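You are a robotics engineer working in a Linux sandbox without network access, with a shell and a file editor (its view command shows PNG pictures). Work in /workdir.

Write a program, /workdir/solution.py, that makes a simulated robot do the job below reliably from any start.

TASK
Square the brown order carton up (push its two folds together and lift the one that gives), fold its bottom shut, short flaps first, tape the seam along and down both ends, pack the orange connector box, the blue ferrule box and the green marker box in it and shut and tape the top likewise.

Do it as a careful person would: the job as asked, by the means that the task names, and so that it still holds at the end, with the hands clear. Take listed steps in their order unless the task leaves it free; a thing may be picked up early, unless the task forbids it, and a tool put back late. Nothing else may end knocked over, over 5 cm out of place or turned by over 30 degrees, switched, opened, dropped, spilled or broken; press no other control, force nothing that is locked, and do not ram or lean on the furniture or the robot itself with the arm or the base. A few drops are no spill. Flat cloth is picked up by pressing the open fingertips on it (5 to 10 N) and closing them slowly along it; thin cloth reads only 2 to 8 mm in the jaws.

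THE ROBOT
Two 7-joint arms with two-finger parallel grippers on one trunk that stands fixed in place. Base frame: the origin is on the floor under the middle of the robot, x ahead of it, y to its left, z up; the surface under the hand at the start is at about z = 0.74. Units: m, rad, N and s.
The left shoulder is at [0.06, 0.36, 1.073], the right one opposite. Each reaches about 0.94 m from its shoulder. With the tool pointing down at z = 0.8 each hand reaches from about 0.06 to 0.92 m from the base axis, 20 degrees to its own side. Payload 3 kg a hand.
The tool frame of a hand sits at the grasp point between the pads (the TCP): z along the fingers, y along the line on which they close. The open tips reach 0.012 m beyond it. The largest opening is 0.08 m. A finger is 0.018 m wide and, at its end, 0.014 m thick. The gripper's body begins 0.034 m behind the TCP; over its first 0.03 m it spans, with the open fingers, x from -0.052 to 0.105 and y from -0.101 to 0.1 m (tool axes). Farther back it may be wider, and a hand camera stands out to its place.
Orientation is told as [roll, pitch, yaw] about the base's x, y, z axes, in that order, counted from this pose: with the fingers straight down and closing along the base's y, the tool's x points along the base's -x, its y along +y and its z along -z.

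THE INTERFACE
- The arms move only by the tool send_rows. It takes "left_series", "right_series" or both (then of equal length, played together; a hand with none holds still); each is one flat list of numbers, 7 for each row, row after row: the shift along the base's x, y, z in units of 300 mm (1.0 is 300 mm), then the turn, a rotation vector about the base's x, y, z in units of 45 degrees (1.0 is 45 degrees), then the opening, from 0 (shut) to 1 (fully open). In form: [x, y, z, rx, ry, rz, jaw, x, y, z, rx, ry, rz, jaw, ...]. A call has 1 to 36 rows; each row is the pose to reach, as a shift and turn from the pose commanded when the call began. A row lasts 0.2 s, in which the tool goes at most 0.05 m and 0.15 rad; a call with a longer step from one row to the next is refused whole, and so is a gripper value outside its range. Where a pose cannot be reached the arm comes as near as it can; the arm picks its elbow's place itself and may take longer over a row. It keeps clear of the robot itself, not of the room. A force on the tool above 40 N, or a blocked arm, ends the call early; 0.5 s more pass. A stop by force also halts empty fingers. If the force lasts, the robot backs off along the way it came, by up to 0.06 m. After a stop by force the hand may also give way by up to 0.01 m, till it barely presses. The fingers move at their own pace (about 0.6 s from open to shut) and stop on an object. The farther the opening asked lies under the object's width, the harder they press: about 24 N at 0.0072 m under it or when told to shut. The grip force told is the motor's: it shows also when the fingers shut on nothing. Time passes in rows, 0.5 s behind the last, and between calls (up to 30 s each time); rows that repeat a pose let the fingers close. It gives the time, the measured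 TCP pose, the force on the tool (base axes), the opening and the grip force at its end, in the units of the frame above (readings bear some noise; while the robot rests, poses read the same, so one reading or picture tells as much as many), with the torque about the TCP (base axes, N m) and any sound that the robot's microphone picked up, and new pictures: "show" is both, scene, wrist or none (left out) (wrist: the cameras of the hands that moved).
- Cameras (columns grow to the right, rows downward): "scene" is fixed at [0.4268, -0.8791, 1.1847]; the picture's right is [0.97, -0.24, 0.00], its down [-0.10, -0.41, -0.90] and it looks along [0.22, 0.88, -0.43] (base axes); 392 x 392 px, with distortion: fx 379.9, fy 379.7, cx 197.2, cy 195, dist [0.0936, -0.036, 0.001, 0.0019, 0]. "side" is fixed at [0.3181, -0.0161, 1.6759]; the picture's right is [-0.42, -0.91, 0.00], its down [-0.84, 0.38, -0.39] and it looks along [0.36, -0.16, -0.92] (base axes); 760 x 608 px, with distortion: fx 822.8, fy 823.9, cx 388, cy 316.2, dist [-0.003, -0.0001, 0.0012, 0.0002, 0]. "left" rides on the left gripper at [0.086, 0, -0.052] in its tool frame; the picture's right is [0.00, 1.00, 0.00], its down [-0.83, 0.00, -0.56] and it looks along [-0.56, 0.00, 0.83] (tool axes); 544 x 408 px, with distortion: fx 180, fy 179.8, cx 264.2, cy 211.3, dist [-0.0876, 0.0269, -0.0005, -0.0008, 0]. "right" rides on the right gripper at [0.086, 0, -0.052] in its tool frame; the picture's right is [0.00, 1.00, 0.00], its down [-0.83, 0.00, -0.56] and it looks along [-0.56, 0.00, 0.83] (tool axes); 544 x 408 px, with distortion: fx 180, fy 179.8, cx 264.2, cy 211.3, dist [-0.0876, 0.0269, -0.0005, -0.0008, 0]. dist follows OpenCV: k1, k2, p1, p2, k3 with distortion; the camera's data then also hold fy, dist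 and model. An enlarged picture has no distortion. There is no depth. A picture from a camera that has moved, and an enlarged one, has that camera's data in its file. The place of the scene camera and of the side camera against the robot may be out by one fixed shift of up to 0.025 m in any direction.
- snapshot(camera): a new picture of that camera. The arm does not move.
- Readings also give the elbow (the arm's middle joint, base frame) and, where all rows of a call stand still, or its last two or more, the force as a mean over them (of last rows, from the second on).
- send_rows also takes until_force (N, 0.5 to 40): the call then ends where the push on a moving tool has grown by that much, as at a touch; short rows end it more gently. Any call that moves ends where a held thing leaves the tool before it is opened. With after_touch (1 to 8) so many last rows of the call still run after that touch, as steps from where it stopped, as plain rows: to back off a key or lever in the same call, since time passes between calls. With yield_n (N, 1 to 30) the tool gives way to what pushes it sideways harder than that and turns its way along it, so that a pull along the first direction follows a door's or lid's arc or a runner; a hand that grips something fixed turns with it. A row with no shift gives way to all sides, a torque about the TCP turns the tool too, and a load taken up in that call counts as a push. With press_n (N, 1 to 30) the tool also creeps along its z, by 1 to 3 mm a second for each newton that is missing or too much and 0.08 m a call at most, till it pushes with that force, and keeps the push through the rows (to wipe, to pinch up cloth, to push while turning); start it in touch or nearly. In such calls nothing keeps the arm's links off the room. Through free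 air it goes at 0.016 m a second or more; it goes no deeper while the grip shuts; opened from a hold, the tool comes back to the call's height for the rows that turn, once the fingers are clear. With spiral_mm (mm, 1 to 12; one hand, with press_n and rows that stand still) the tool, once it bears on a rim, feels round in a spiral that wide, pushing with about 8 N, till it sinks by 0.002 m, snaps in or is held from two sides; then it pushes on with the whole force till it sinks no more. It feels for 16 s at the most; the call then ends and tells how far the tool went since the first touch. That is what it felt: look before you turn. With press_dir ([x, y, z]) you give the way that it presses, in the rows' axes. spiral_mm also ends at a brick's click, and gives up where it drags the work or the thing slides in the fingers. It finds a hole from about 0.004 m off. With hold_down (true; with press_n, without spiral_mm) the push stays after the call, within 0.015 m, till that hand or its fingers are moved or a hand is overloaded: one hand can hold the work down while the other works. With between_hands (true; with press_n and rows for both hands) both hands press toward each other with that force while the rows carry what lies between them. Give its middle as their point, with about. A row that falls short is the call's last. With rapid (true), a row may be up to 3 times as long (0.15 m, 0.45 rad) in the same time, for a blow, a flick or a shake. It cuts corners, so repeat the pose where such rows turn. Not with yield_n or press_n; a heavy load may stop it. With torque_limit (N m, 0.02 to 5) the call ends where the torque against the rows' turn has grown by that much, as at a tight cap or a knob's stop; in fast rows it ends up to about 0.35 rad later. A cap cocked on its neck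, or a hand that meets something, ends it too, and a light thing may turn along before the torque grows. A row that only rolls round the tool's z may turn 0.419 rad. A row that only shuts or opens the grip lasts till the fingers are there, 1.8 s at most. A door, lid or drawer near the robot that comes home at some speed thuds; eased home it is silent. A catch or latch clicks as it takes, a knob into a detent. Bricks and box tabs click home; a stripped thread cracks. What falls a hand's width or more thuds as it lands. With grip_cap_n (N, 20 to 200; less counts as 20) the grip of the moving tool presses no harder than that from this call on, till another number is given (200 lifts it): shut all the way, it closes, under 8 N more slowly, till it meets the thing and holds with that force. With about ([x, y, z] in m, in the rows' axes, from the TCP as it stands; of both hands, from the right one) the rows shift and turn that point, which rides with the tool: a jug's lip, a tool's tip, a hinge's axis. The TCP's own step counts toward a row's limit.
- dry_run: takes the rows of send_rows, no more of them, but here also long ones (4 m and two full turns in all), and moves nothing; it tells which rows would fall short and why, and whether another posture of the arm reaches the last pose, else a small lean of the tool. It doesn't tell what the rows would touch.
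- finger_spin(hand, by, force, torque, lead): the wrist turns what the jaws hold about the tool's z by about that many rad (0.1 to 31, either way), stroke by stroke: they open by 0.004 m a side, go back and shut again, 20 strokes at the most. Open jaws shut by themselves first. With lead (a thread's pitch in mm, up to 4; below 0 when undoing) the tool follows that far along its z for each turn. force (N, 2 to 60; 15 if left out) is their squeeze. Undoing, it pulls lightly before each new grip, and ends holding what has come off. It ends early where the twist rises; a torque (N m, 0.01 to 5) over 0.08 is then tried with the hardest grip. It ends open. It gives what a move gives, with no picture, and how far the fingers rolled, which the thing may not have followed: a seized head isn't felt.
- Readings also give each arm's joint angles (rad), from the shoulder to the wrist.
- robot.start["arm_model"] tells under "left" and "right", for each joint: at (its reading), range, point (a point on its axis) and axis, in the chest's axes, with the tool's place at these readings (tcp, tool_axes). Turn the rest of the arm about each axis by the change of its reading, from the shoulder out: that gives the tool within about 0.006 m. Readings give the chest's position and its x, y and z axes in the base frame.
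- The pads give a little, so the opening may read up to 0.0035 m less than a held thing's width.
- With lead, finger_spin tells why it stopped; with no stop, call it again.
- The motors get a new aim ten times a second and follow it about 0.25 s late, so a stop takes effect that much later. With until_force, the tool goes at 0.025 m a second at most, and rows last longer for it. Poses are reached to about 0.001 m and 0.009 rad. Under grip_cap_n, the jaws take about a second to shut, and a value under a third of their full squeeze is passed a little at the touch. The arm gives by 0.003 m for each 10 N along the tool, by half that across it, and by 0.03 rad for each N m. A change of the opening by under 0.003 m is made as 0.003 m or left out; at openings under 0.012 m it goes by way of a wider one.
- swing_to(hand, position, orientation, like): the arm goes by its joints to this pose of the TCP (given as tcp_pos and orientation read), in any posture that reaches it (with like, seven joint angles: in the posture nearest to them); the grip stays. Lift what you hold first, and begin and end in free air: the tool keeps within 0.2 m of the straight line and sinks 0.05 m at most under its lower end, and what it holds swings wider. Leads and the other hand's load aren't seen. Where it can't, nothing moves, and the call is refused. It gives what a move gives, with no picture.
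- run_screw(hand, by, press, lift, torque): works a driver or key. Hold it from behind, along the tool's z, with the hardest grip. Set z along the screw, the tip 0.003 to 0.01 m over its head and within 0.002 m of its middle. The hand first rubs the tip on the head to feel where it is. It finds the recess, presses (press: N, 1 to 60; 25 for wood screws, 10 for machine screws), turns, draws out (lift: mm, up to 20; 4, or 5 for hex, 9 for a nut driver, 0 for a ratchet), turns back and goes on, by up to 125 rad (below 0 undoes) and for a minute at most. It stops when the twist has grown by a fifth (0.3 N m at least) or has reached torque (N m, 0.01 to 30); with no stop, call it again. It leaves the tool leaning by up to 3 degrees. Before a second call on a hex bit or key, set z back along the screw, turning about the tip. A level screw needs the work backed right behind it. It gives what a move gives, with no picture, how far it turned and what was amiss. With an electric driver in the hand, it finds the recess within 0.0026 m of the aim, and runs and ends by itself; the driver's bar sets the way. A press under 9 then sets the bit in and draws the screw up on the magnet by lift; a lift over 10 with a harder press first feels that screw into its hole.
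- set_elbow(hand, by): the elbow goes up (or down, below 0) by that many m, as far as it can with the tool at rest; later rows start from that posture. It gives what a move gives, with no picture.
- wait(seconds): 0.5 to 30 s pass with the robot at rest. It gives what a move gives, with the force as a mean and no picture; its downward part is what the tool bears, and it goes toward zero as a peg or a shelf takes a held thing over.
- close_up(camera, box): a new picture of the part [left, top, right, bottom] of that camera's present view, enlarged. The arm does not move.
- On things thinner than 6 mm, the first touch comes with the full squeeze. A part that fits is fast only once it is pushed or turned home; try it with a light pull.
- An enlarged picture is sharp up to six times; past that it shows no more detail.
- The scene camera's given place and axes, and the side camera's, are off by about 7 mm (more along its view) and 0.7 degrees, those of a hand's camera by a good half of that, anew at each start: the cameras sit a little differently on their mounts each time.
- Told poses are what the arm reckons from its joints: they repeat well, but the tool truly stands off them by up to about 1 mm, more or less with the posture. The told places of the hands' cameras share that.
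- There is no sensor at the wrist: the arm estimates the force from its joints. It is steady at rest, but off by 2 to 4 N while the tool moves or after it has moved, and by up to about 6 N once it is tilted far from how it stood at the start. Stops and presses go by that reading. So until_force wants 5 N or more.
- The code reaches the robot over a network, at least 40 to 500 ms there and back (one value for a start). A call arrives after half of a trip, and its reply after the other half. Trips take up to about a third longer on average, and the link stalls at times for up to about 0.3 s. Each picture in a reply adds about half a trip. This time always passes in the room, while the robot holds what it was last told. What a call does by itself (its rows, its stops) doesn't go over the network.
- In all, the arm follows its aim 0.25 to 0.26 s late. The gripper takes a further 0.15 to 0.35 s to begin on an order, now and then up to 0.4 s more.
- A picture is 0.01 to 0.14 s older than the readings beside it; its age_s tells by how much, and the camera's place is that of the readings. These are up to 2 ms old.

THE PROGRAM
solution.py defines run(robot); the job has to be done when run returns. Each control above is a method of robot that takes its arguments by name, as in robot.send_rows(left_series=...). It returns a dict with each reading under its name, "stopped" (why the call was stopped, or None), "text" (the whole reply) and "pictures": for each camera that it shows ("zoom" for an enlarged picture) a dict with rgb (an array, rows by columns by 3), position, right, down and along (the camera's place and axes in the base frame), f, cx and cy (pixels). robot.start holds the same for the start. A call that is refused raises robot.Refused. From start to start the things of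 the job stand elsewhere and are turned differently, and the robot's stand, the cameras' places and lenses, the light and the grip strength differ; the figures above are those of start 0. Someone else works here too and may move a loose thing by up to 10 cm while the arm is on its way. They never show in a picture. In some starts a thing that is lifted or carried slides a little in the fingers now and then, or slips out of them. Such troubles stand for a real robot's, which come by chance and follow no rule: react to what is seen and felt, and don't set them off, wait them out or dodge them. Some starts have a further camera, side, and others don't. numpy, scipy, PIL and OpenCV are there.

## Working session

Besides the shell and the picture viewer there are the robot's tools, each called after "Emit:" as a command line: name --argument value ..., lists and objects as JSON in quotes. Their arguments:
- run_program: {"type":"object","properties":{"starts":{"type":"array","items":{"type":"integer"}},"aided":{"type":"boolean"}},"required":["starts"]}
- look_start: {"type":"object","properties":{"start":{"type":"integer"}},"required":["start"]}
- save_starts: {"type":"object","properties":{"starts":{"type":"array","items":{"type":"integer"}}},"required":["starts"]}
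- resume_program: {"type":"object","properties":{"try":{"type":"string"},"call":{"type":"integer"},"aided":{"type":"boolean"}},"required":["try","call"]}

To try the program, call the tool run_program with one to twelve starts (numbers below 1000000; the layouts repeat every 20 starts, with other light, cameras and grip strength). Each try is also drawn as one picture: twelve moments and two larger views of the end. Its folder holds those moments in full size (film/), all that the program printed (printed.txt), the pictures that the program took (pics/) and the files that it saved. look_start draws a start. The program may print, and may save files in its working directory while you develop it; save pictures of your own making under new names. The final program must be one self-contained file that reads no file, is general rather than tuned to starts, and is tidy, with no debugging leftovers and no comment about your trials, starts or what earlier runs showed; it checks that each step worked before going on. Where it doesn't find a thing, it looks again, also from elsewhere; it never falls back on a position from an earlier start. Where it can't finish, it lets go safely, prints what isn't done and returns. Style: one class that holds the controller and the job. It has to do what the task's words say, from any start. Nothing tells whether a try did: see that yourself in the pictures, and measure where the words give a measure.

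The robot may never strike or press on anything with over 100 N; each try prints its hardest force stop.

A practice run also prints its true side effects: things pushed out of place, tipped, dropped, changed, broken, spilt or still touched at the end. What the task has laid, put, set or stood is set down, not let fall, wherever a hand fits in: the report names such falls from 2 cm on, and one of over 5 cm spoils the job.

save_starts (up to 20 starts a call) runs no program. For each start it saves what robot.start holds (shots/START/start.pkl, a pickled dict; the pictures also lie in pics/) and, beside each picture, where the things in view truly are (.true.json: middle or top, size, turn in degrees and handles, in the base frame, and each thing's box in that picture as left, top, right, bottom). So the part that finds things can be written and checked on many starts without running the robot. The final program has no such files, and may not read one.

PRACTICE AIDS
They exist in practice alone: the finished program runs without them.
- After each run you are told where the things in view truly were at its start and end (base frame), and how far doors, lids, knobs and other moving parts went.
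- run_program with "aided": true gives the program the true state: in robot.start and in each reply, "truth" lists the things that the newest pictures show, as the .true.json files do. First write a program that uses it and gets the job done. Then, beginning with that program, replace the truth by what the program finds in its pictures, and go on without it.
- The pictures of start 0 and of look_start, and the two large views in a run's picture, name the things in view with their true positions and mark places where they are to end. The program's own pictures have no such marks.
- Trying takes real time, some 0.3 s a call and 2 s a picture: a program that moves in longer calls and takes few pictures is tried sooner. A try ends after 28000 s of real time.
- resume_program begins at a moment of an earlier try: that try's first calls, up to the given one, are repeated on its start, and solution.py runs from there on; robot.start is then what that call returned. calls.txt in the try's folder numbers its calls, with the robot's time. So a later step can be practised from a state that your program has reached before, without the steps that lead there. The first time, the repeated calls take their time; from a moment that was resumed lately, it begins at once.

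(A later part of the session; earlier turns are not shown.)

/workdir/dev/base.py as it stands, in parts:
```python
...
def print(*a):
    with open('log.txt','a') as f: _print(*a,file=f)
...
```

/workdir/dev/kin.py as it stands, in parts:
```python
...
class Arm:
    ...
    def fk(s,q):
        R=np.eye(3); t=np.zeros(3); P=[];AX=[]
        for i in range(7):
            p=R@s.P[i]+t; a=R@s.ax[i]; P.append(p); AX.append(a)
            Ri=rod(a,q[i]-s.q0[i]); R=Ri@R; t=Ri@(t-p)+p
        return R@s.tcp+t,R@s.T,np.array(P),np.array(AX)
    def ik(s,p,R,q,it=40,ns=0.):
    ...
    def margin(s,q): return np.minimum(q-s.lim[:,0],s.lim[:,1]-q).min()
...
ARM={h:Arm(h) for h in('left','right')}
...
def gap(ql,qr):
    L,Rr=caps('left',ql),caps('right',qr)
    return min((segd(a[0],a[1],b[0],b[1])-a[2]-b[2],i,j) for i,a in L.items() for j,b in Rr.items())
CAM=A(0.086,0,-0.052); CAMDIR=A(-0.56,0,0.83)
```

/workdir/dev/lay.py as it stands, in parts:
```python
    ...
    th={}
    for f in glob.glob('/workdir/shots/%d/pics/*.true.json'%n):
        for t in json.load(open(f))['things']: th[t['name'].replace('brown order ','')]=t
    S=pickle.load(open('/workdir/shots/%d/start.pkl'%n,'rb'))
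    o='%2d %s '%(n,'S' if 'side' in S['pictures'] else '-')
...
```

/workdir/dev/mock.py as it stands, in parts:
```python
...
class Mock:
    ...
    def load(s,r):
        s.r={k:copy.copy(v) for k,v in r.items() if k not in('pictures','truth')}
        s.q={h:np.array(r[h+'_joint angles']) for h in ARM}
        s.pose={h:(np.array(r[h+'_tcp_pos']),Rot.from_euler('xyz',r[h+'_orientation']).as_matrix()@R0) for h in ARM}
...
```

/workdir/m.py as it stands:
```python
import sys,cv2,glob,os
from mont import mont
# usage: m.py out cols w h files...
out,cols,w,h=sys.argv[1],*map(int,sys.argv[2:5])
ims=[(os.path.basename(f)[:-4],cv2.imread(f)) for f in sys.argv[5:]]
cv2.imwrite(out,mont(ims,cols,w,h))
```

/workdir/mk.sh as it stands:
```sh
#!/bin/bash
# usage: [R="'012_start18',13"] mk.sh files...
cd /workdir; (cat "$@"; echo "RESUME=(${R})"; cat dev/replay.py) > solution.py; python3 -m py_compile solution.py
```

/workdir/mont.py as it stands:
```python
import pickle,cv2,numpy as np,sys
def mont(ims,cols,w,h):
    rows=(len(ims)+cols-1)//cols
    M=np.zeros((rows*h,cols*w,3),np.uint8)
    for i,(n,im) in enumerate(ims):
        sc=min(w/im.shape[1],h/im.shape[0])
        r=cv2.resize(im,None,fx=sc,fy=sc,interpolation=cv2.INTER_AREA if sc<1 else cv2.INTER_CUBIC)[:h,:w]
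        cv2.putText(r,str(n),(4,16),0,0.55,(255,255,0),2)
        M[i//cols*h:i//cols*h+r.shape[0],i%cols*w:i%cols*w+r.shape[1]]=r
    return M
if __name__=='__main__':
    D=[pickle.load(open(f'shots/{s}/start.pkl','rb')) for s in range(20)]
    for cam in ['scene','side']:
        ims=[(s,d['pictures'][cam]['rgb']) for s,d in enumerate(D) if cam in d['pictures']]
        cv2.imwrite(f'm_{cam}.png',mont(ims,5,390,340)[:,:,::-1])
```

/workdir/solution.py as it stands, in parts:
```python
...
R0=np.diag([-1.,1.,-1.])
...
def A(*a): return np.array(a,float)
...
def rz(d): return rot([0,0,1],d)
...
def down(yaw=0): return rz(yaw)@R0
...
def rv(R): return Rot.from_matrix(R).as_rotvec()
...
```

View /workdir/runs/038_start38/film.png

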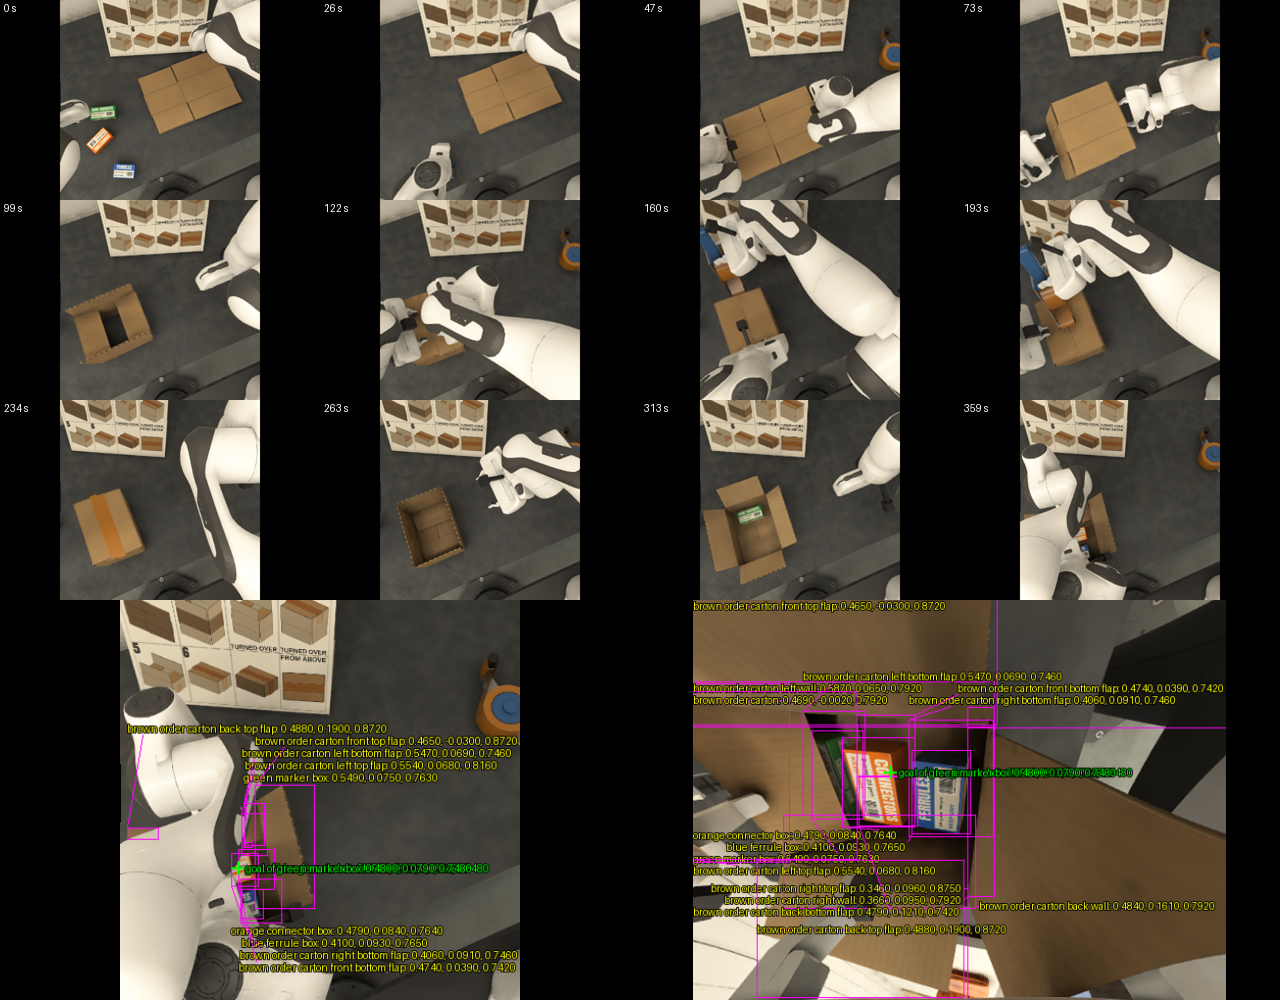

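```bash
cd /workdir; cat runs/038_start38/log.txt | cut -c1-230 | tail -75; cat runs/038_start38/calls.txt | tail -5
```

```text
    d1 kbf=0 ktf=0 kw=92 fbf=0 ftf=1 lbf=101 ltf=0 lw=88 rbf=102 rtf=0 rw=88 [[0.489, 0.171, 0.871], [0.494, -0.052, 0.871], [0.573, 0.058, 0.871]]
[ 0.115 -0.267  0.218  2.279  0.063  1.124 -0.483]
pinch #52 t107/0 l p[0.5733 0.058  0.983 ] e[-0.2  0.   0. ] F[ 0.7  1.1 -2.7] M[ 0.02  0.39 -0.03] w0.0031 g42 | r p[ 0.4501 -0.2997  1.0997] e[ 0.1  0.3 -0.3] F[0.9 1.  2.5] M[-0.02  0.13  0.07] w0.0799 g0 
    c1 kbf=0 ktf=0 kw=92 fbf=0 ftf=1 lbf=95 ltf=0 lw=88 rbf=96 rtf=0 rw=88 [[0.388, 0.071, 0.871], [0.612, 0.071, 0.871], [0.503, 0.153, 0.871]]
long #57 t121/0 l p[0.5004 0.1011 0.9395] e[0.4 1.2 2.7] F[-0.2  5.2  5.6] M[-0.04  0.04  0.06] w0.0796 g0 | r p[0.5006 0.0413 0.9392] e[ 0.6 -0.8  2.4] F[ 0.7 -2.7  7.3] M[-0.25  0.15  0.22] w0.0799 g0 
    f0 kbf=89 ktf=1 kw=92 fbf=90 ftf=1 lbf=90 ltf=0 lw=88 rbf=90 rtf=0 rw=88 [[0.388, 0.072, 0.871], [0.612, 0.071, 0.871], [0.503, 0.153, 0.871]]
    f1 kbf=44 ktf=1 kw=92 fbf=45 ftf=1 lbf=89 ltf=0 lw=88 rbf=89 rtf=0 rw=88 [[0.388, 0.072, 0.871], [0.612, 0.071, 0.871], [0.503, 0.153, 0.871]]
======== live from here 63
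h0 #63 t133/0 l p[0.4197 0.0708 0.9384] e[-0.3 -1.1  4.4] F[-1.8  0.4  9.5] M[0.02 0.14 0.12] w0.0476 g0 | r p[ 0.4998 -0.2995  1.0498] e[-0.2  0.5 -0.2] F[-1.1  0.4  3.7] M[-0.11 -0.19  0.17] w0.0799 g0 
    kbf=90 ktf=1 kw=92 fbf=90 ftf=1 lbf=90 ltf=0 lw=88 rbf=90 rtf=0 rw=88 [0.504 0.154 0.871] ['blue tape gun']
gun #68 t142/25 r p[ 0.5003 -0.6347  0.7697] e[-0.   0.4 -0.3] F[-0.4  0.9  2.4] M[ 0.27 -0.11  0.18] w0.0218 g25 
[ 0.723  0.684 -0.456  1.484  1.693  1.306  1.281]
(-80, -0.118, -0.05) rot-1.4 #75 t156/73 r p[0.6838 0.0688 1.0467] e[ 1.7 -0.9  0.2] F[ 6.4 -0.3 -1.6] M[-0.07 -0.68  0.26] w0.0221 g25 
(-80, -0.121, -0.025) rot-0.7 #76 t158/78 r p[0.6859 0.0692 1.0711] e[ 0.8 -0.5 -0.4] F[ 2.  -1.7 -1.9] M[-0.16 -0.49 -0.3 ] w0.0221 g25 
(-80, -0.113, -0.05) rot-1.6 #79 t162/91 r p[0.6795 0.0689 1.0473] e[ 2.4 -0.8  0.8] F[ 7.6 -1.2 -1.3] M[-0.15 -0.78  0.01] w0.0224 g27 
(-80, -0.121, -0.025) rot-0.3 #80 t164/97 r p[0.6859 0.07   1.0708] e[ 0.8  0.3 -0.7] F[ 4.9 -0.4 -1.8] M[-0.3  -0.18  0.28] w0.0221 g26 
(-80, -0.113, -0.05) rot-1.5 #83 t167/106 r p[0.6789 0.069  1.0477] e[ 1.8 -0.7  1.2] F[ 5.6 -1.7 -1.2] M[ 0.08 -0.74 -0.01] w0.0224 g28 
(-80, -0.121, -0.025) rot-0.3 #84 t169/111 r p[0.686  0.0702 1.0712] e[ 0.9  0.5 -0.3] F[ 1.7  0.  -1.8] M[-0.2  -0.13 -0.06] w0.0221 g24 
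(-60, -0.116, -0.05) rot-1.4 #87 t174/127 r p[0.7377 0.0687 1.0145] e[ 2.1 -0.7  0.4] F[ 6.8 -1.7 -0.5] M[-0.26 -0.9   0.27] w0.0224 g26 
(-60, -0.121, -0.025) rot-0.2 #88 t176/132 r p[0.7411 0.0698 1.0389] e[ 0.5  0.4 -0.2] F[ 0.8 -0.8 -2.5] M[-0.09 -0.25  0.01] w0.0224 g25 
(-70, -0.098, 0.011) rot0.8 #91 t183/155 r p[0.6913 0.0691 1.0974] e[ 0.  -0.5  3.7] F[4.8 0.4 7.6] M[-0.45  0.58  0.51] w0.0221 g23 ['heard: rip']
g3 #91 t183/155 l p[0.4199 0.0715 0.9381] e[-0.1 -0.4  4.1] F[ 1.3 -0.4 10.1] M[0.02 0.21 0.  ] w0.0483 g0 | r p[0.6913 0.0691 1.0974] e[ 0.  -0.5  3.7] F[4.8 0.4 7.6] M[-0.45  0.58  0.51] w0.0221 g23 ['heard: rip']
    kbf=90 ktf=1 kw=92 fbf=90 ftf=1 lbf=90 ltf=0 lw=88 rbf=90 rtf=0 rw=88 [0.503 0.154 0.871] ['blue tape gun']
(-70, -0.07, 0.011) rot0.9 #93 t185/162 r p[0.6633 0.0695 1.0966] e[ 0.  -0.3  2.9] F[ 2.  -1.6  6.9] M[-0.21  0.65  0.07] w0.0221 g23 ['heard: rip']
(-70, -0.01, 0.011) rot0.9 #94 t187/168 r p[0.603  0.0699 1.0961] e[-0.3 -0.1  2.4] F[3.6 0.4 6.6] M[-0.25  0.64  0.23] w0.0221 g24 ['heard: rip']
left #96 t193/185 l p[0.5011 0.1467 0.9381] e[1.1 0.2 6.1] F[-0.3 -1.2 13.3] M[-0.17  0.13  0.  ] w0.0000 g33 
(-70, 0.105, 0.011) rot1.2 #97 t197/196 r p[0.4875 0.0704 1.0941] e[-0.8 -0.2  0.4] F[ 0.2 -1.   3.4] M[-0.16  0.88  0.18] w0.0224 g24 ['heard: rip, rip']
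(-144, 0.127, -0.008) rot0.6 #99 t209/235 r p[0.2449 0.0719 1.0487] e[-0.3  0.3  0. ] F[-1.5 -0.8 -0.6] M[-0.17  0.64  0.32] w0.0221 g23 
[ 0.988 -0.382  0.155  2.773  2.838  0.663 -0.693]
(-144, 0.122, -0.05) rot0.9 #100 t212/242 r p[0.249  0.0716 1.0071] e[-1.2 -0.   0.4] F[-0.9  0.6 -1.2] M[-0.04  0.9   0.29] w0.0224 g25 
[ 0.96  -0.267  0.157  2.8    2.854  0.799 -0.747]
(-130, 0.123, -0.05) rot0.6 #102 t214/251 r p[0.2845 0.0713 1.0329] e[-0.8 -0.2 -0.7] F[-1.2 -0.3 -1.4] M[-0.25  0.7   0.06] w0.0224 g25 ['heard: snap']
cut True
back #107 t230/296 r p[ 0.4997 -0.6351  0.7719] e[-0.6  0.  -0.1] F[-1.7  0.6 -1.2] M[-0.33  0.11 -0.01] w0.0221 g23 
    k0 kbf=90 ktf=2 kw=92 fbf=90 ftf=1 lbf=90 ltf=0 lw=88 rbf=90 rtf=0 rw=88 [[0.387, 0.076, 0.871], [0.61, 0.075, 0.871], [0.502, 0.157, 0.871]]
    k1 kbf=90 ktf=2 kw=92 fbf=90 ftf=1 lbf=90 ltf=0 lw=88 rbf=90 rtf=0 rw=88 [[0.387, 0.076, 0.871], [0.61, 0.075, 0.871], [0.502, 0.157, 0.871]]
{'name': 'blue tape gun', 'centre': [0.539, -0.604, 0.769], 'size': [0.307, 0.125, 0.058], 'yaw': 18.0, 'tilt': 0, 'foot_top_z': [0.74, 0.798], 'handles': [[0.455, -0.649, 0.769]], 'n': 107}
squeeze #113 t241/316 l p[0.5037 0.1733 0.8614] e[0.5 3.1 0.7] F[-0.1  6.1 -1.5] M[-0.15  0.    0.03] w0.0799 g1 | r p[ 0.503  -0.0214  0.8607] e[ 0.6 -2.2 -0. ] F[ 1.8 -7.3  3.3] M[-0.15 -0.02  0.39] w0.0799 g0 
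turned #114 t246/330 l p[0.4957 0.1726 0.853 ] e[0. 0. 0.] F[-0.4 11.7 -2.3] M[-0.14  0.05  0.29] w0.0799 g0 | r p[ 0.4954 -0.0216  0.8532] e[0. 0. 0.] F[  0.2 -12.8   3.5] M[-0.3  -0.09  0.29] w0.0799 g0 
    m0 kbf=90 ktf=1 kw=92 fbf=90 ftf=1 lbf=90 ltf=0 lw=88 rbf=90 rtf=0 rw=88 [[0.503, 0.071, 0.965], [0.504, 0.08, 0.742], [0.505, 0.157, 0.854]]
squeeze #118 t254/346 l p[0.4932 0.1742 0.8697] e[0.2 4.  0.2] F[-1.6  9.6  1.9] M[ 0.4   0.14 -0.01] w0.0796 g0 | r p[ 0.4924 -0.0226  0.8703] e[ 0.3 -3.4  0.8] F[ 1.9 -9.6  5.3] M[ 0.24 -0.03  0.34] w0.0799 g0 
turned #119 t259/360 l p[0.5143 0.1665 0.8072] e[0. 0. 0.] F[-4.1 10.4  0.7] M[ 0.02 -0.01 -0.4 ] w0.0799 g0 | r p[ 0.5168 -0.0284  0.807 ] e[0. 0. 0.] F[  5.2 -11.9   1.8] M[-0.11  0.3   0.5 ] w0.0799 g0 
    m1 kbf=90 ktf=1 kw=92 fbf=90 ftf=1 lbf=90 ltf=0 lw=88 rbf=90 rtf=0 rw=88 [[0.61, 0.068, 0.792], [0.387, 0.078, 0.792], [0.499, 0.155, 0.792]]
splay #127 t280/399 l p[0.5044 0.2129 0.8561] e[-0.4 -0.4  1.6] F[ 0.5 -2.6  3.8] M[0.02 0.19 0.29] w0.0799 g0 | r p[ 0.4925 -0.0665  0.8566] e[0.3 0.8 2.1] F[1.5 2.8 6.6] M[-0.05  0.21  0.2 ] w0.0799 g0 
    n0 kbf=90 ktf=-46 kw=92 fbf=90 ftf=-46 lbf=90 ltf=0 lw=88 rbf=90 rtf=0 rw=88 [[0.61, 0.067, 0.792], [0.386, 0.077, 0.792], [0.498, 0.154, 0.792]]
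splay #132 t291/422 l p[0.6682 0.0652 0.8519] e[-0.5 -0.2  1.4] F[-3.2 -0.1  1.8] M[-0.16  0.05  0.1 ] w0.0799 g0 | r p[0.329  0.0808 0.8517] e[0.7 0.2 1.2] F[-0.3  0.2  4.9] M[-0.05 -0.1   0.27] w0.0799 g0 
    n1 kbf=90 ktf=-45 kw=92 fbf=90 ftf=-45 lbf=90 ltf=-46 lw=88 rbf=90 rtf=-46 rw=88 [[0.609, 0.064, 0.792], [0.387, 0.082, 0.792], [0.502, 0.155, 0.792]]
green marker box #138 t302/443 l p[0.8005 0.3212 0.7699] e[-0.5  0.2 -0.1] F[ 0.7  0.9 -0.4] M[-0.18  0.17  0.1 ] w0.0462 g42 
-20 #140 t307/457 l p[0.558  0.0728 0.809 ] e[-0.2 -0.3  0. ] F[ 0.5  1.8 -0.2] M[-0.16  0.12  0.03] w0.0462 g42 
put #141 t309/461 l p[0.5574 0.0733 0.7888] e[-0.8  0.2 -0.2] F[ 0.9  0.9 -1.2] M[0.01 0.12 0.23] w0.0462 g42 
    qg kbf=90 ktf=-45 kw=92 fbf=90 ftf=-45 lbf=90 ltf=-46 lw=88 rbf=90 rtf=-46 rw=88 [[0.609, 0.064, 0.792], [0.387, 0.082, 0.792], [0.502, 0.155, 0.792]]
[0.57, 0.073, 0.763] -93.0
blue ferrule box #148 t318/481 l p[0.6304 0.3202 0.7738] e[-0.6  0.2 -0.2] F[ 0.6  1.5 -2.7] M[-0.02  0.19  0.04] w0.0483 g42 
-20 #150 t324/496 l p[0.4476 0.0821 0.8129] e[-1.   0.1 -0.1] F[ 1.3  1.6 -2.7] M[-0.11  0.46  0.25] w0.0483 g42 
put #151 t325/500 l p[0.4479 0.0822 0.7928] e[-0.7  0.2 -0.2] F[-1.5  1.2 -2.4] M[0.02 0.19 0.2 ] w0.0483 g42 
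    qb kbf=90 ktf=-45 kw=92 fbf=90 ftf=-45 lbf=90 ltf=-46 lw=88 rbf=90 rtf=-46 rw=88 [[0.609, 0.064, 0.792], [0.387, 0.082, 0.792], [0.502, 0.155, 0.792]]
[0.432, 0.083, 0.765] -95.0
orange connector box #158 t335/523 l p[0.7192 0.321  0.7775] e[-0.8  0.  -0.5] F[ 1.4  1.2 -0.4] M[-0.15  0.3   0.11] w0.0507 g42 
-20 #160 t340/537 l p[0.501  0.0777 0.8138] e[-0.4 -0.  -0.2] F[-0.1  0.4 -3.1] M[-0.01  0.1   0.24] w0.0507 g41 
put #161 t342/541 l p[0.501  0.0777 0.7939] e[-0.4 -0.  -0.1] F[ 0.7  1.  -1. ] M[-0.18  0.23  0.13] w0.0507 g41 
    qo kbf=90 ktf=-45 kw=92 fbf=90 ftf=-45 lbf=90 ltf=-46 lw=88 rbf=90 rtf=-46 rw=88 [[0.609, 0.064, 0.792], [0.387, 0.082, 0.792], [0.502, 0.155, 0.792]]
[0.501, 0.078, 0.763] 86.0
  REACH ['left hand out of reach, approached as far as the arm can: row 7 (row 7: the arm is stretched; short by 0.005 m and 0.0 rad)']
  stop: stopped in row 7 (right hand): the force on the tool passed its limit at 51 N (the reading
ABORT #168 t359/581 l p[0.6154 0.0622 0.8333] e[0. 0. 0.] F[-1.5  1.4  6.6] M[-0.03  0.68 -0.05] w0.0799 g1 | r p[0.3718 0.0839 0.8866] e[0. 0. 0.] F[ 1.9 -0.3  0.9] M[0.13 0.26 0.1 ] w0.0799 g0 
Traceback th(*ks,**kw): s.go2([P(-u,*k) for k in ks],[P(u,*k) for k in ks],**kw)
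                        ~~~~~^^^^^^^^^^^^^^^^^^^^^^^^^^^^^^^^^^^^^^^^^^^^^^^^^^^
  File "solution.py", line 75, in go2
    return s.rows({'left':s.interp('left',L,step,astep),'right':s.interp('right',Rr,step,astep)},**kw)
           ~~~~~~^^^^^^^^^^^^^^^^^^^^^^^^^^^^^^^^^^^^^^^^^^^^^^^^^^^^^^^^^^^^^^^^^^^^^^^^^^^^^^^^^^^^^
  File "solution.py", line 68, in rows
    if 'as was asked' not in r['stopped'] and s.strict: s.st('ABORT'); s.snap('scene','abort'); raise RuntimeError('stop')
                                                                                                ^^^^^^^^^^^^^^^^^^^^^^^^^^
RuntimeError: stop

165 346.6 s snapshot
166 349.1 s send_rows
167 356.9 s send_rows
168 358.9 s send_rows
169 359.0 s snapshot
```

```bash
cd /workdir; cat dev/slips.py; python dev/slips.py 2>&1 | tail -40; cat dev/s0.py; ls pics | head; cat dev/rep.py
```

```text
import pickle,sys,glob,os,numpy as np
for d in sorted(glob.glob('/workdir/runs/*')):
    fs=sorted(glob.glob(d+'/rep/*.pkl'),key=lambda f:int(os.path.basename(f)[:-4]))
    if not fs or int(os.path.basename(d)[:3])<int(sys.argv[1]): continue
    held={}; out=[]
    for f in fs:
        live=not os.path.islink(f)
        try: n,r=pickle.load(open(f,'rb'))
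        except Exception: continue
        if not isinstance(r,dict) or 't' not in r: continue
        for h in('left','right'):
            w,g=r[h+'_grip_width'],r[h+'_grasp_force']
            slip='left the tool' in (r['stopped'] or '') and h in r['stopped']
            if w>.015 and g>10 and not slip:
                if h not in held: held[h]=(r['t'],w)
            elif h in held:
                if live: out.append('%s w%.3f %.1fs%s'%(h[0],held[h][1],r['t']-held[h][0],' SLIP w%.3f g%.0f z%.2f'%(w,g,r[h+'_tcp_pos'][2]) if slip else ''))
                del held[h]
    if out: print(os.path.basename(d),' | '.join(out))
Traceback (most recent call last):
  File "/workdir/dev/slips.py", line 4, in <module>
    if not fs or int(os.path.basename(d)[:3])<int(sys.argv[1]): continue
                                                  ~~~~~~~~^^^
IndexError: list index out of range
import warnings; warnings.simplefilter("ignore")
from kin import *
TABLE=.74
GRIP=A(-.040,-.017,-.002); ROLLER=A(.14,-.05,0); TG=frame([0,0,-1],[-1,0,0])
def lean(n,alpha,w=-Z,cam=-1):
    a=np.radians(alpha); return frame(n*np.sin(a)+w*np.cos(a),cam*(n*np.cos(a)-w*np.sin(a)))
def G(T,m,g,a,z):
    t=np.radians(g); nose=m*np.cos(t)+Z*np.sin(t); y=m*np.sin(t)-Z*np.cos(t); Rg=np.c_[nose,y,np.cross(nose,y)]
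    return (T+m*a+Z*z+Rg@(GRIP-ROLLER),Rg@TG)
def leaf(p):
    d=9
    for x0,y1 in((.62,.03),(.70,.16)):
        h=p[2]-TABLE; a=(x0+.5*h-p[0])/1.118; 
        if h>.265: a=np.hypot(max(0,x0+.133-p[0]),h-.265) if x0+.133-p[0]<2*(h-.265) else a
        b=p[1]-y1
        d=min(d,np.hypot(a,b) if a>0 and b>0 else max(a,b))
    return d
def balls(h,q,gun):
    out=[]
    for k,(a,b,r) in caps(h,q).items(): out+=[(a+(b-a)*t,r,k) for t in np.linspace(0,1,5)]
    if gun:
        p,R=ARM[h].fk(q)[:2]; Rg=R@TG.T
        out+=[(p+Rg@(A(*c)-GRIP),r,k) for c,r,k in(((.033,.01,0),.058,'roll'),((-.14,-.017,0),.02,'handle'),((-.09,-.017,0),.02,'handle'))]
    return out
import pickle,sys,numpy as np
d=sys.argv[1]
for i in range(int(sys.argv[2]),int(sys.argv[3])+1):
    n,r=pickle.load(open('/workdir/runs/%s/rep/%d.pkl'%(d,i),'rb'))
    if not isinstance(r,dict) or 't' not in r: print(i,n,str(r)[:200]); continue
    h=sys.argv[4] if len(sys.argv)>4 else 'right'
    print(i,n,'t%.1f'%r['t'],np.round(r[h+'_tcp_pos'],3),'w',r[h+'_grip_width'],'g',r[h+'_grasp_force'],r[h+'_contact_force'],r[h+'_moment'],(r['stopped'] or '')[:150],[l for l in r['text'].split('\n') if l.startswith('heard')],[(t['centre'],t['yaw'],t['tilt']) for t in r.get('truth') or [] if 'gun' in t['name']])
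```

```bash
cd /workdir; python dev/slips.py 0 2>&1 | tail -40 | cut -c1-330
```

```text
020_start18 l w0.046 4.4s | l w0.049 4.5s
022_start11 l w0.046 5.4s | l w0.051 4.8s | l w0.049 4.6s
022_start12 l w0.047 4.0s | l w0.051 4.6s | l w0.049 5.1s
022_start15 l w0.047 5.6s | l w0.051 4.6s | l w0.049 3.3s
022_start38 l w0.047 4.4s | l w0.051 4.4s | l w0.049 4.8s
022_start4 l w0.047 4.3s | l w0.051 4.9s | l w0.049 1.5s SLIP w0.002 g0 z0.82
022_start6 l w0.047 4.6s | l w0.051 3.6s | l w0.049 3.6s
030_start12 r w0.022 13.2s SLIP w0.000 g26 z1.04
032_start12 r w0.022 11.8s SLIP w0.000 g26 z1.13
033_start12 r w0.022 1.6s
034_start32 l w0.047 4.3s | l w0.051 4.9s | l w0.049 1.6s SLIP w0.036 g0 z0.82
034_start38 l w0.047 4.2s | l w0.051 4.2s | l w0.049 4.8s
035_start32 l w0.047 4.1s | l w0.051 4.7s | l w0.049 4.8s
035_start38 l w0.046 4.0s | l w0.051 4.0s | l w0.049 4.4s
036_start32 r w0.022 92.5s
037_start32 r w0.022 10.1s SLIP w0.000 g19 z1.13
038_start38 r w0.022 91.7s | l w0.046 8.1s | l w0.048 7.9s | l w0.051 8.0s
```

```bash
cd /workdir; head -32 runs/035_start38/log.txt | cut -c1-260; python - <<'E'
import pickle
for i in (114,119,168):
    n,r=pickle.load(open('runs/038_start38/rep/%d.pkl'%i,'rb')); print(r['text'][:300].replace('\n',' | ')); print(r['left_joint angles'],r['right_joint angles'])
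print(r.keys()); print([t for t in r['text'].split('\n')][-6:])
n,r=pickle.load(open('runs/038_start38/rep/169.pkl','rb')); print(r.keys(), r['text'][:300])
E
```

```text
press #15 t36/73 l p[ 0.5499 -0.1221  0.7637] e[-0.3 -0.1  4.7] F[-2.9  2.4  6.6] M[-0.06  0.1   0.21] w0.0000 g33 | r p[ 0.5453 -0.4223  0.7634] e[ 0.3 -0.3  4.4] F[-3.4 -3.4 16. ] M[0.29 0.17 0.11] w0.0000 g21 
dragged #16 t41/88 l p[0.4707 0.1482 0.7624] e[ 0.7 -1.8  3.4] F[ 1.2 -1.   6.2] M[-0.23  0.02 -0.06] w0.0000 g32 | r p[ 0.4722 -0.1515  0.7643] e[ 2.2 -1.5  5.3] F[ 1.1 -5.3 13.7] M[ 0.01 -0.34  0.06] w0.0000 g20 
    a0 kbf=0 ktf=0 kw=178 fbf=0 ftf=0 lbf=0 ltf=0 lw=2 rbf=0 rtf=0 rw=2 [[0.472, 0.109, 0.748], [0.47, -0.111, 0.745], [0.47, -0.081, 0.751]]
sq #24 t48/106 l p[0.4721 0.1998 0.7543] e[ 0.1  5.2 -0. ] F[ 0.7 15.   0. ] M[-0.07  0.3  -0.13] w0.0799 g0 | r p[ 0.4723 -0.2002  0.758 ] e[ 0.3 -5.6 -0.6] F[ -2.1 -14.5   4.2] M[-0.27 -0.38  0.26] w0.0799 g0 
th45 #25 t51/117 l p[0.4722 0.198  0.7538] e[ 0.2  3.4 -0.5] F[ 0.4 11.  -2. ] M[-0.16  0.19 -0.15] w0.0799 g0 | r p[ 0.473  -0.1598  0.864 ] e[ 1.  -3.1  1.2] F[-2.1 -9.4  6. ] M[ 0.18 -0.33  0.02] w0.0799 g0 
88 #26 t54/129 l p[0.472  0.2039 0.7589] e[0.  0.6 0.2] F[ 0.8  3.  -1.6] M[-0.18  0.05 -0.16] w0.0799 g0 | r p[ 0.4727 -0.0469  0.9171] e[ 0.7 -0.2  6.1] F[-3.4 -5.6 14.4] M[ 0.14 -0.02  0.19] w0.0799 g0 
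    a1 kbf=0 ktf=0 kw=90 fbf=0 ftf=0 lbf=0 ltf=0 lw=90 rbf=0 rtf=0 rw=90 [[0.472, 0.186, 0.836], [0.472, -0.038, 0.823], [0.472, 0.069, 0.911]]
124 #29 t60/146 l p[0.4731 0.3916 0.9083] e[1.1 0.  0.1] F[-0.1  1.4 -1.6] M[-0.34  0.11 -0.05] w0.0799 g0 | r p[0.472  0.0533 0.8832] e[0.  0.4 1.7] F[-0.3  0.5  3.8] M[ 0.21 -0.23  0.17] w0.0799 g0 
    None kbf=0 ktf=0 kw=51 fbf=0 ftf=0 lbf=0 ltf=0 lw=129 rbf=0 rtf=0 rw=129 [[0.471, 0.229, 0.804], [0.471, 0.007, 0.807], [0.471, 0.169, 0.869]]
    a2 kbf=0 ktf=0 kw=115 fbf=0 ftf=0 lbf=0 ltf=0 lw=65 rbf=0 rtf=0 rw=65 [[0.471, 0.141, 0.817], [0.472, -0.083, 0.815], [0.471, -0.005, 0.891]]
squeeze #37 t74/178 l p[0.4748 0.1566 0.827 ] e[-0.4  3.9  1.3] F[-2.3 11.4  8.5] M[ 0.12  0.56 -0.35] w0.0796 g0 | r p[ 0.4772 -0.0983  0.8267] e[ 0.9 -3.6  1. ] F[ 3.  -8.6  7.6] M[ 0.02 -0.11  0.06] w0.0799 g0 
    b0 kbf=0 ktf=0 kw=93 fbf=0 ftf=0 lbf=0 ltf=0 lw=87 rbf=0 rtf=0 rw=87 [[0.47, 0.141, 0.824], [0.477, -0.082, 0.823], [0.474, 0.026, 0.905]]
turned #39 t79/198 l p[0.496  0.1877 0.8686] e[0. 0. 0.] F[-1.4 12.6  1.3] M[-0.37  0.02 -0.05] w0.0799 g0 | r p[ 0.4976 -0.0668  0.87  ] e[0. 0. 0.] F[  0.9 -13.9  10.3] M[-0.26 -0.06  0.18] w0.0796 g0 
    b1 kbf=0 ktf=0 kw=91 fbf=0 ftf=0 lbf=0 ltf=0 lw=89 rbf=0 rtf=0 rw=89 [[0.492, 0.173, 0.874], [0.494, -0.051, 0.871], [0.575, 0.06, 0.873]]
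    b2 kbf=0 ktf=-1 kw=94 fbf=0 ftf=1 lbf=0 ltf=0 lw=86 rbf=0 rtf=0 rw=86 [[0.488, 0.172, 0.871], [0.494, -0.051, 0.871], [0.573, 0.057, 0.871]]
    b3 kbf=0 ktf=-1 kw=94 fbf=0 ftf=1 lbf=0 ltf=0 lw=86 rbf=0 rtf=0 rw=86 [[0.488, 0.172, 0.871], [0.494, -0.051, 0.871], [0.573, 0.057, 0.871]]
o168 #46 t93/236 l p[0.4873 0.1997 0.8907] e[ 0.1 -2.7  1.9] F[ 1.8 -2.   1. ] M[-0.32  0.05  0.08] w0.0799 g0 | r p[ 0.4953 -0.0788  0.8911] e[0.5 2.6 2.3] F[1.  3.1 3.5] M[0.05 0.1  0.18] w0.0799 g0 
    d0 kbf=0 ktf=0 kw=92 fbf=0 ftf=1 lbf=166 ltf=0 lw=88 rbf=164 rtf=0 rw=88 [[0.489, 0.172, 0.871], [0.494, -0.052, 0.871], [0.573, 0.059, 0.871]]
    d1 kbf=0 ktf=0 kw=92 fbf=0 ftf=1 lbf=101 ltf=0 lw=88 rbf=102 rtf=0 rw=88 [[0.489, 0.171, 0.871], [0.494, -0.052, 0.871], [0.573, 0.058, 0.871]]
[ 0.115 -0.267  0.218  2.279  0.063  1.124 -0.483]
pinch #52 t107/270 l p[0.5733 0.058  0.983 ] e[-0.2  0.   0. ] F[ 0.7  1.1 -2.7] M[ 0.02  0.39 -0.03] w0.0031 g42 | r p[ 0.4501 -0.2997  1.0997] e[ 0.1  0.3 -0.3] F[0.9 1.  2.5] M[-0.02  0.13  0.07] w0.0799 g0 
    c1 kbf=0 ktf=0 kw=92 fbf=0 ftf=1 lbf=95 ltf=0 lw=88 rbf=96 rtf=0 rw=88 [[0.388, 0.071, 0.871], [0.612, 0.071, 0.871], [0.503, 0.153, 0.871]]
long #57 t121/315 l p[0.5004 0.1011 0.9395] e[0.4 1.2 2.7] F[-0.2  5.2  5.6] M[-0.04  0.04  0.06] w0.0796 g0 | r p[0.5006 0.0413 0.9392] e[ 0.6 -0.8  2.4] F[ 0.7 -2.7  7.3] M[-0.25  0.15  0.22] w0.0799 g0 
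    f0 kbf=89 ktf=1 kw=92 fbf=90 ftf=1 lbf=90 ltf=0 lw=88 rbf=90 rtf=0 rw=88 [[0.388, 0.072, 0.871], [0.612, 0.071, 0.871], [0.503, 0.153, 0.871]]
    f1 kbf=44 ktf=1 kw=92 fbf=45 ftf=1 lbf=89 ltf=0 lw=88 rbf=89 rtf=0 rw=88 [[0.388, 0.072, 0.871], [0.612, 0.071, 0.871], [0.503, 0.153, 0.871]]
h0 #63 t133/346 l p[0.4197 0.0708 0.9384] e[-0.3 -1.1  4.4] F[-1.8  0.4  9.5] M[0.02 0.14 0.12] w0.0476 g0 | r p[ 0.4998 -0.2995  1.0498] e[-0.2  0.5 -0.2] F[-1.1  0.4  3.7] M[-0.11 -0.19  0.17] w0.0799 g0 
    kbf=90 ktf=1 kw=92 fbf=90 ftf=1 lbf=90 ltf=0 lw=88 rbf=90 rtf=0 rw=88 [0.503 0.154 0.871] ['blue tape gun']
gun #67 t139/363 r p[ 0.4982 -0.6346  0.7668] e[-0.2  1.2 -0.2] F[-0.5  1.1 -0.4] M[-0.11 -0.21  0.21] w0.0218 g42 
h1 #70 t150/403 r p[0.7144 0.0721 1.0385] e[-0.1 -0.4  0. ] F[ 2.2 -2.6 -1.4] M[-0.3   0.01  0.45] w0.0218 g42 
w(-80, -0.128, -0.06) rot0.0 #71 t152/407 r p[0.6922 0.0725 1.0382] e[-0.3 -0.1 -0.3] F[ 0.5 -1.4 -4.2] M[-0.01 -0.04  0.04] w0.0218 g42 
w(-80, -0.121, -0.06) rot-1.2 #72 t153/409 r p[0.6866 0.0719 1.0387] e[ 1.1 -0.8  0.2] F[ 4.8  0.7 -2.9] M[-0.08 -0.47  0.13] w0.0218 g42 
w(-80, -0.121, -0.03) rot-1.1 #73 t154/414 r p[0.6867 0.0722 1.0685] e[ 1.2 -0.5  0. ] F[ 4.9 -2.8 -2. ] M[-0.29 -0.58  0.04] w0.0218 g42 
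t: 246.0 | left_tcp_pos: [0.4957, 0.1726, 0.853] | left_orientation: [1.344, 0.763, 2.824] | left_contact_force: [-0.4, 11.7, -2.3] | left_moment: [-0.14, 0.05, 0.29] | left_grip_width: 0.0799 | left_grasp_force: 0.2 | left_joint angles: [0.3, 0.562, -0.319, 2.262, 1.449, 1.618, 1.112] | left_elbow: [0.2921, 0.3149
[0.3, 0.562, -0.319, 2.262, 1.449, 1.618, 1.112] [0.956, 0.703, -0.656, 2.211, 1.901, 1.707, 1.236]
t: 258.8 | left_tcp_pos: [0.5143, 0.1665, 0.8072] | left_orientation: [0.007, 1.34, 1.566] | left_contact_force: [-4.1, 10.4, 0.7] | left_moment: [0.02, -0.01, -0.4] | left_grip_width: 0.0799 | left_grasp_force: 0.3 | left_joint angles: [0.244, 0.627, -0.22, 2.255, 1.595, 1.457, 0.281] | left_elbow: [0.3079, 0.3169
[0.244, 0.627, -0.22, 2.255, 1.595, 1.457, 0.281] [0.923, 0.759, -0.588, 2.21, 2.063, 1.566, 0.421]
t: 358.9 | left_tcp_pos: [0.6154, 0.0622, 0.8333] | left_orientation: [-0.255, -0.009, -1.651] | left_contact_force: [-1.5, 1.4, 6.6] | left_moment: [-0.03, 0.68, -0.05] | left_grip_width: 0.0799 | left_grasp_force: 1.0 | left_joint angles: [0.895, 0.756, -0.51, 1.658, 0.503, 1.103, -1.484] | left_elbow: [0.2598, 0
[0.895, 0.756, -0.51, 1.658, 0.503, 1.103, -1.484] [-1.223, -0.398, 2.241, 2.32, 0.276, 0.49, -0.658]
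dict_keys(['stopped', 'text', 't', 'left_tcp_pos', 'left_orientation', 'left_contact_force', 'left_moment', 'left_grip_width', 'left_grasp_force', 'left_joint angles', 'left_elbow', 'right_tcp_pos', 'right_orientation', 'right_contact_force', 'right_moment', 'right_grip_width', 'right_grasp_force', 'right_joint angles', 'right_elbow', "left joints allow a turn about the tool's z of", "right joints allow a turn about the tool's z of", 'chest position', 'chest axes', 'stops so far', 'stopped in row 7 (right hand)', 'truth', 'pictures'])
["left joints allow a turn about the tool's z of: [2.967, -0.698]", "right joints allow a turn about the tool's z of: [3.316, -3.316]", 'chest position: [-0.0002, -0.0001, 1.0731]', 'chest axes: [[1.0, 0.0, 0.0001], [0.0, 1.0, 0.0001], [-0.0001, -0.0001, 1.0]]', 'stops so far: 1, the hardest at 51 N', 'stopped in row 7 (right hand): the force on the tool passed its limit at 51 N (the readings are from after the stop); the commanded pose is now the measured one']
dict_keys(['stopped', 'text', 'taken', 'truth', 'pictures']) taken
```

```bash
cd /workdir; python m.py v.png 2 544 408 runs/038_start38/k0.png runs/038_start38/k1.png shots/17/pics/000_right.png shots/13/pics/000_left.png 2>&1 | tail -3; ls shots/17/pics
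```

```text
000_left.json
000_left.png
000_left.true.json
000_right.json
000_right.png
000_right.true.json
000_scene.json
000_scene.png
000_scene.true.json
000_side.json
000_side.png
000_side.true.json
```

```bash
mkdir -p /workdir/src; cd /workdir/src; cat > head.py <<'E'
"""Squares a folding carton up, tapes its bottom, packs three boxes into it and tapes its top.

Everything is found in the pictures of the two hand cameras, by fitting shape models to them.
Lengths are in metres and angles in degrees, in the robot's base frame.
"""
from functools import partial

import cv2
import numpy as np
from scipy.spatial.transform import Rotation

HANDS = ('left', 'right')
X, Y, Z = np.eye(3)
TABLE = 0.74
FAST, BRISK, EASY, SLOW, CREEP = 0.048, 0.03, 0.016, 0.009, 0.005    # way of the tool in one row
ROW_TURN = 0.145                                                     # turn in one row (rad)
OPENING = 0.08

# The carton, from its middle to the middle of its walls' board.
HALF_LONG, HALF_SHORT, FLAP, BOARD = 0.112, 0.082, 0.08, 0.004
DEPTH = 0.1
FLAT_HALF = np.array([0.19, 0.13])
BOXES = {'green marker box': (0.1, 0.048, 0.032),
         'blue ferrule box': (0.08, 0.05, 0.036),
         'orange connector box': (0.09, 0.052, 0.04)}

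# The tape gun in its own frame: x from the handle to the nose, z along the roller.
GUN_HALF_WIDTH, HANDLE_WIDTH, ROLLER_RADIUS = 0.029, 0.022, 0.0125
GUN_GRIP = np.array([-0.042, -0.017, -0.002])
ROLLER = np.array([0.14, -0.05, 0.0])

# Places that both arms reach well.
FLAT_PLACE = np.array([0.47, 0.02, TABLE])
WORK_PLACE, WORK_HEADING = np.array([0.5, 0.12, TABLE]), 12
PARKING = [np.array([x, 0.325, TABLE]) for x in (0.8, 0.72, 0.64)]


def turn(axis, degrees):
    return Rotation.from_rotvec(np.asarray(axis) * np.radians(degrees)).as_matrix()


def rotvec(rotation):
    return Rotation.from_matrix(rotation).as_rotvec()


def along(heading):
    return turn(Z, heading) @ X


def wrap(angle, period=360):
    return (angle + period / 2) % period - period / 2


def frame(z, x):
    return np.column_stack([x, np.cross(z, x), z])


def upright(yaw=0):
    """The tool with its fingers down; at yaw 0 they close along y and the camera is behind."""
    return frame(-Z, -along(yaw))


def leaning(toward, lean, camera=-1, down=-Z):
    """The tool with its fingers tipped from `down` to `toward`; camera=1 puts the camera ahead."""
    sin, cos = np.sin(np.radians(lean)), np.cos(np.radians(lean))
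    return frame(toward * sin + down * cos, camera * (toward * cos - down * sin))


def to(position=None, rotation=None, jaw=None, pace=FAST):
    """A waypoint; what is left out stays as it was."""
    return position, rotation, jaw, pace


def tip_at(point, rotation, camera=-1, pace=FAST):
    """A waypoint that puts the leading edge of the open fingertips on a point."""
    return to(point - rotation @ (0.009 * camera, 0, 0.012), rotation, 1, pace)


def on_flap(hinge, inward, angle, radius, gap):
    """A point over the outer face of a flap that is folded inward from upright by `angle`."""
    sin, cos = np.sin(np.radians(angle)), np.cos(np.radians(angle))
    return hinge + inward * (radius * sin - gap * cos) + Z * (radius * cos + gap * sin)


GUN_HOLD = upright(0)    # the tool's axes in the gun's frame
E
cat > ctrl.py <<'E'


class CartonPacker:
    """Controller and job. A step that fails raises RuntimeError, a slip InterruptedError."""

    def __init__(self, robot):
        self.robot = robot
        self.reading = robot.start
        self.heard = ''
        self.aim = {hand: (*self.pose(hand), 1.0) for hand in HANDS}
        self.boxes = {}
        self.gun = self.gun_home = self.gun_in_hand = None
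        self.centre, self.heading, self.height = None, None, 0.0

    # ---------------------------------------------------------------- controller

    def pose(self, hand):
        rotation = Rotation.from_euler('xyz', self.reading[hand + '_orientation']).as_matrix()
        return np.array(self.reading[hand + '_tcp_pos']), rotation @ upright()

    def width(self, hand):
        return self.reading[hand + '_grip_width']

    def adopt_pose(self, hands):
        """Takes the measured pose for the commanded one, as the robot does after a stop or a press."""
        for hand in hands:
            self.aim[hand] = (*self.pose(hand), self.aim[hand][2])

    def send(self, series, **options):
        self.reading = self.robot.send_rows(**{hand + '_series': rows for hand, rows in series.items()}, **options)
        text, stopped = self.reading['text'], self.reading['stopped']
        self.heard += ' '.join(line for line in text.splitlines() if line.startswith('heard'))
        if stopped or 'press_n' in options or 'out of reach' in text:
            self.adopt_pose(series)
        if stopped and 'left the tool' in stopped:
            raise InterruptedError(stopped)
        if stopped:
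            raise RuntimeError(stopped)

    @staticmethod
    def rows_through(starts, paths):
        """Straight rows through each path's waypoints; all paths pass their n-th waypoint together."""
        now, rows = dict(starts), {key: [] for key in paths}
        for index in range(max(map(len, paths.values()))):
            legs, count = {}, 1
            for key, path in paths.items():
                *goal, pace = path[index] if index < len(path) else to()
                goal = [old if new is None else new for old, new in zip(now[key], goal)]
                legs[key] = goal[0] - now[key][0], rotvec(goal[1] @ now[key][1].T), goal[2]
                need = max(np.linalg.norm(legs[key][0]) / pace, np.linalg.norm(legs[key][1]) / ROW_TURN)
                count = max(count, int(np.ceil(need - 1e-6)))
            for key, (shift, swing, jaw) in legs.items():
                position, rotation, _ = now[key]
                rows[key] += [(position + shift * part, Rotation.from_rotvec(swing * part).as_matrix() @ rotation, jaw)
                              for part in np.arange(1, count + 1) / count]
                now[key] = rows[key][-1]
        return rows

    @staticmethod
    def as_series(rows, start):
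        return [float(number) for position, rotation, jaw in rows
                for number in (*(position - start[0]) / 0.3, *rotvec(rotation @ start[1].T) / (np.pi / 4), jaw)]

    def move(self, left=(), right=(), **options):
        """Leads the hands through their waypoints."""
        paths = {hand: path for hand, path in zip(HANDS, (left, right)) if path}
        rows = self.rows_through({hand: self.aim[hand] for hand in paths}, paths)
        self.heard = ''
        while any(rows.values()):
            count = min(36, *map(len, rows.values()))
            for hand in paths:
                turned = [np.linalg.norm(rotvec(row[1] @ self.aim[hand][1].T)) for row in rows[hand][:count]]
                count = next((index for index in range(1, count) if turned[index] > 2.9), count)
            series = {hand: self.as_series(rows[hand][:count], self.aim[hand]) for hand in paths}
            for hand in paths:
                self.aim[hand], rows[hand] = rows[hand][count - 1], rows[hand][count:]
            self.send(series, **options)

    def move_both(self, waypoints, inward, *settings):
        """Mirror-image moves: waypoints(inward, *setting) for the left hand, with -inward for the right."""
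        self.move(*([waypoints(side * inward, *setting) for setting in settings] for side in (1, -1)))

    def carry(self, middle, path, force):
        """Carries what is clamped between the hands; the path shifts and turns its middle."""
        start = (np.zeros(3), np.eye(3), 1.0)
        series = self.as_series(self.rows_through({'middle': start}, {'middle': path})['middle'], start)
        self.send({hand: series for hand in HANDS}, between_hands=True, press_n=force,
                  about=[float(number) for number in middle - self.pose('right')[0]])
E
cat > job.py <<'E'

    # ---------------------------------------------------------------- the small boxes

    def pick_box(self, name, lean, depth):
        """Takes a box across its width with the left hand, after a last look from above it."""
        for _ in range(4):
            centre, heading = self.boxes[name]
            heading = wrap(heading + 75, 180) - 75
            self.move([to(centre + Z * 0.13, upright(heading), 1)])
            centre, seen = self.boxes[name] = self.find_box(name)
            grip = centre + Z * (BOXES[name][2] - depth)
            hold = leaning(-along(heading + wrap(seen - heading, 180)), lean, 1)
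            if np.linalg.norm((self.aim['left'][0] - grip)[:2]) > 0.03:
                continue
            self.move([to(grip + Z * 0.04, hold, 0.88), to(grip, pace=EASY), to(jaw=0)])
            if abs(self.width('left') - BOXES[name][1]) < 0.008:
                return grip
            self.move([to(jaw=1), to(grip + Z * 0.12)])
        raise RuntimeError('could not take the ' + name)

    def park_box(self, name):
        def room(place):
            return min(np.linalg.norm(place - centre) for other, (centre, _) in self.boxes.items() if other != name)

        for _ in range(4):
            grip = self.pick_box(name, 0, 0.011)
            place = next((place for place in PARKING if room(place) > 0.075), max(PARKING, key=room))
            goal = place + Z * (grip[2] - TABLE + 0.001)
            try:
                self.move([to(grip + Z * 0.05), to(goal + Z * 0.05, upright(-90)), to(goal + Z * 0.008),
                           to(goal, pace=SLOW), to(jaw=0.88), to(goal + Z * 0.09)])
                self.boxes[name] = place, -90
                return
            except InterruptedError:
                self.recover_box(name)
        raise RuntimeError('could not set the %s aside' % name)

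    def recover_box(self, name):
        below = self.aim['left'][0] * (1, 1, 0) + Z * TABLE
        self.move([to(below + Z * 0.3, jaw=1)])
        self.boxes[name] = below, self.boxes[name][1]
        self.boxes[name] = self.find_box(name)

    def clear_work_place(self):
        for name in sorted(BOXES, key=lambda name: np.linalg.norm(self.boxes[name][0] - PARKING[1])):
            self.park_box(name)

    # ---------------------------------------------------------------- squaring up

    def lay_flat_carton(self):
        """Slides the flat carton before the robot, with the fold that gives to the right."""
        def press(inward, part, height, pace):
            spot = turn(Z, swing * part) @ inward
            return to(self.centre + (FLAT_PLACE - self.centre) * part - spot * reach + Z * (height + 0.012),
                      leaning(spot, 0), 0, pace)

        for _ in range(7):
            self.find_flat_carton()
            swing = wrap(-90 - self.heading)
            if abs(swing) < 4 and np.linalg.norm(self.centre - FLAT_PLACE) < 0.02:
                return
            swing = np.clip(swing, -50, 50)
            inward = along(-90 - swing / 2)
            reach = 1 / np.max(np.abs(turn(Z, -self.heading) @ inward)[:2] / (FLAT_HALF - 0.035))
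            self.move_both(press, inward, (0, 0.09, FAST), (0, 0.02, FAST), (0, 0.007, CREEP),
                           (0.5, 0.007, EASY), (1, 0.007, EASY), (1, 0.06, FAST))
            self.centre, self.heading = FLAT_PLACE, self.heading + swing
        raise RuntimeError('could not slide the flat carton into place')

    def square_up(self):
        """Pushes the folds together, lifts the one that gives and folds it past square to tire the creases."""
        self.lay_flat_carton()
        right = along(self.heading)
        floor = self.centre - right * 0.08    # middle of the wall that stays on the table

        def stop(place, height, lean, pace=FAST):
            return tip_at(floor + right * place + Z * height, leaning(right, lean), pace=pace)

        def fold(place, height, lean, pace=FAST):
            return tip_at(floor + right * place + Z * height, leaning(-right, lean), pace=pace)

        def lift(angle, bite, sag, lean, pace=SLOW):
            sin, cos = np.sin(np.radians(angle)), np.cos(np.radians(angle))
            return fold(0.11 + 0.16 * cos - bite, 0.003 + 0.16 * sin - sag, lean, pace)

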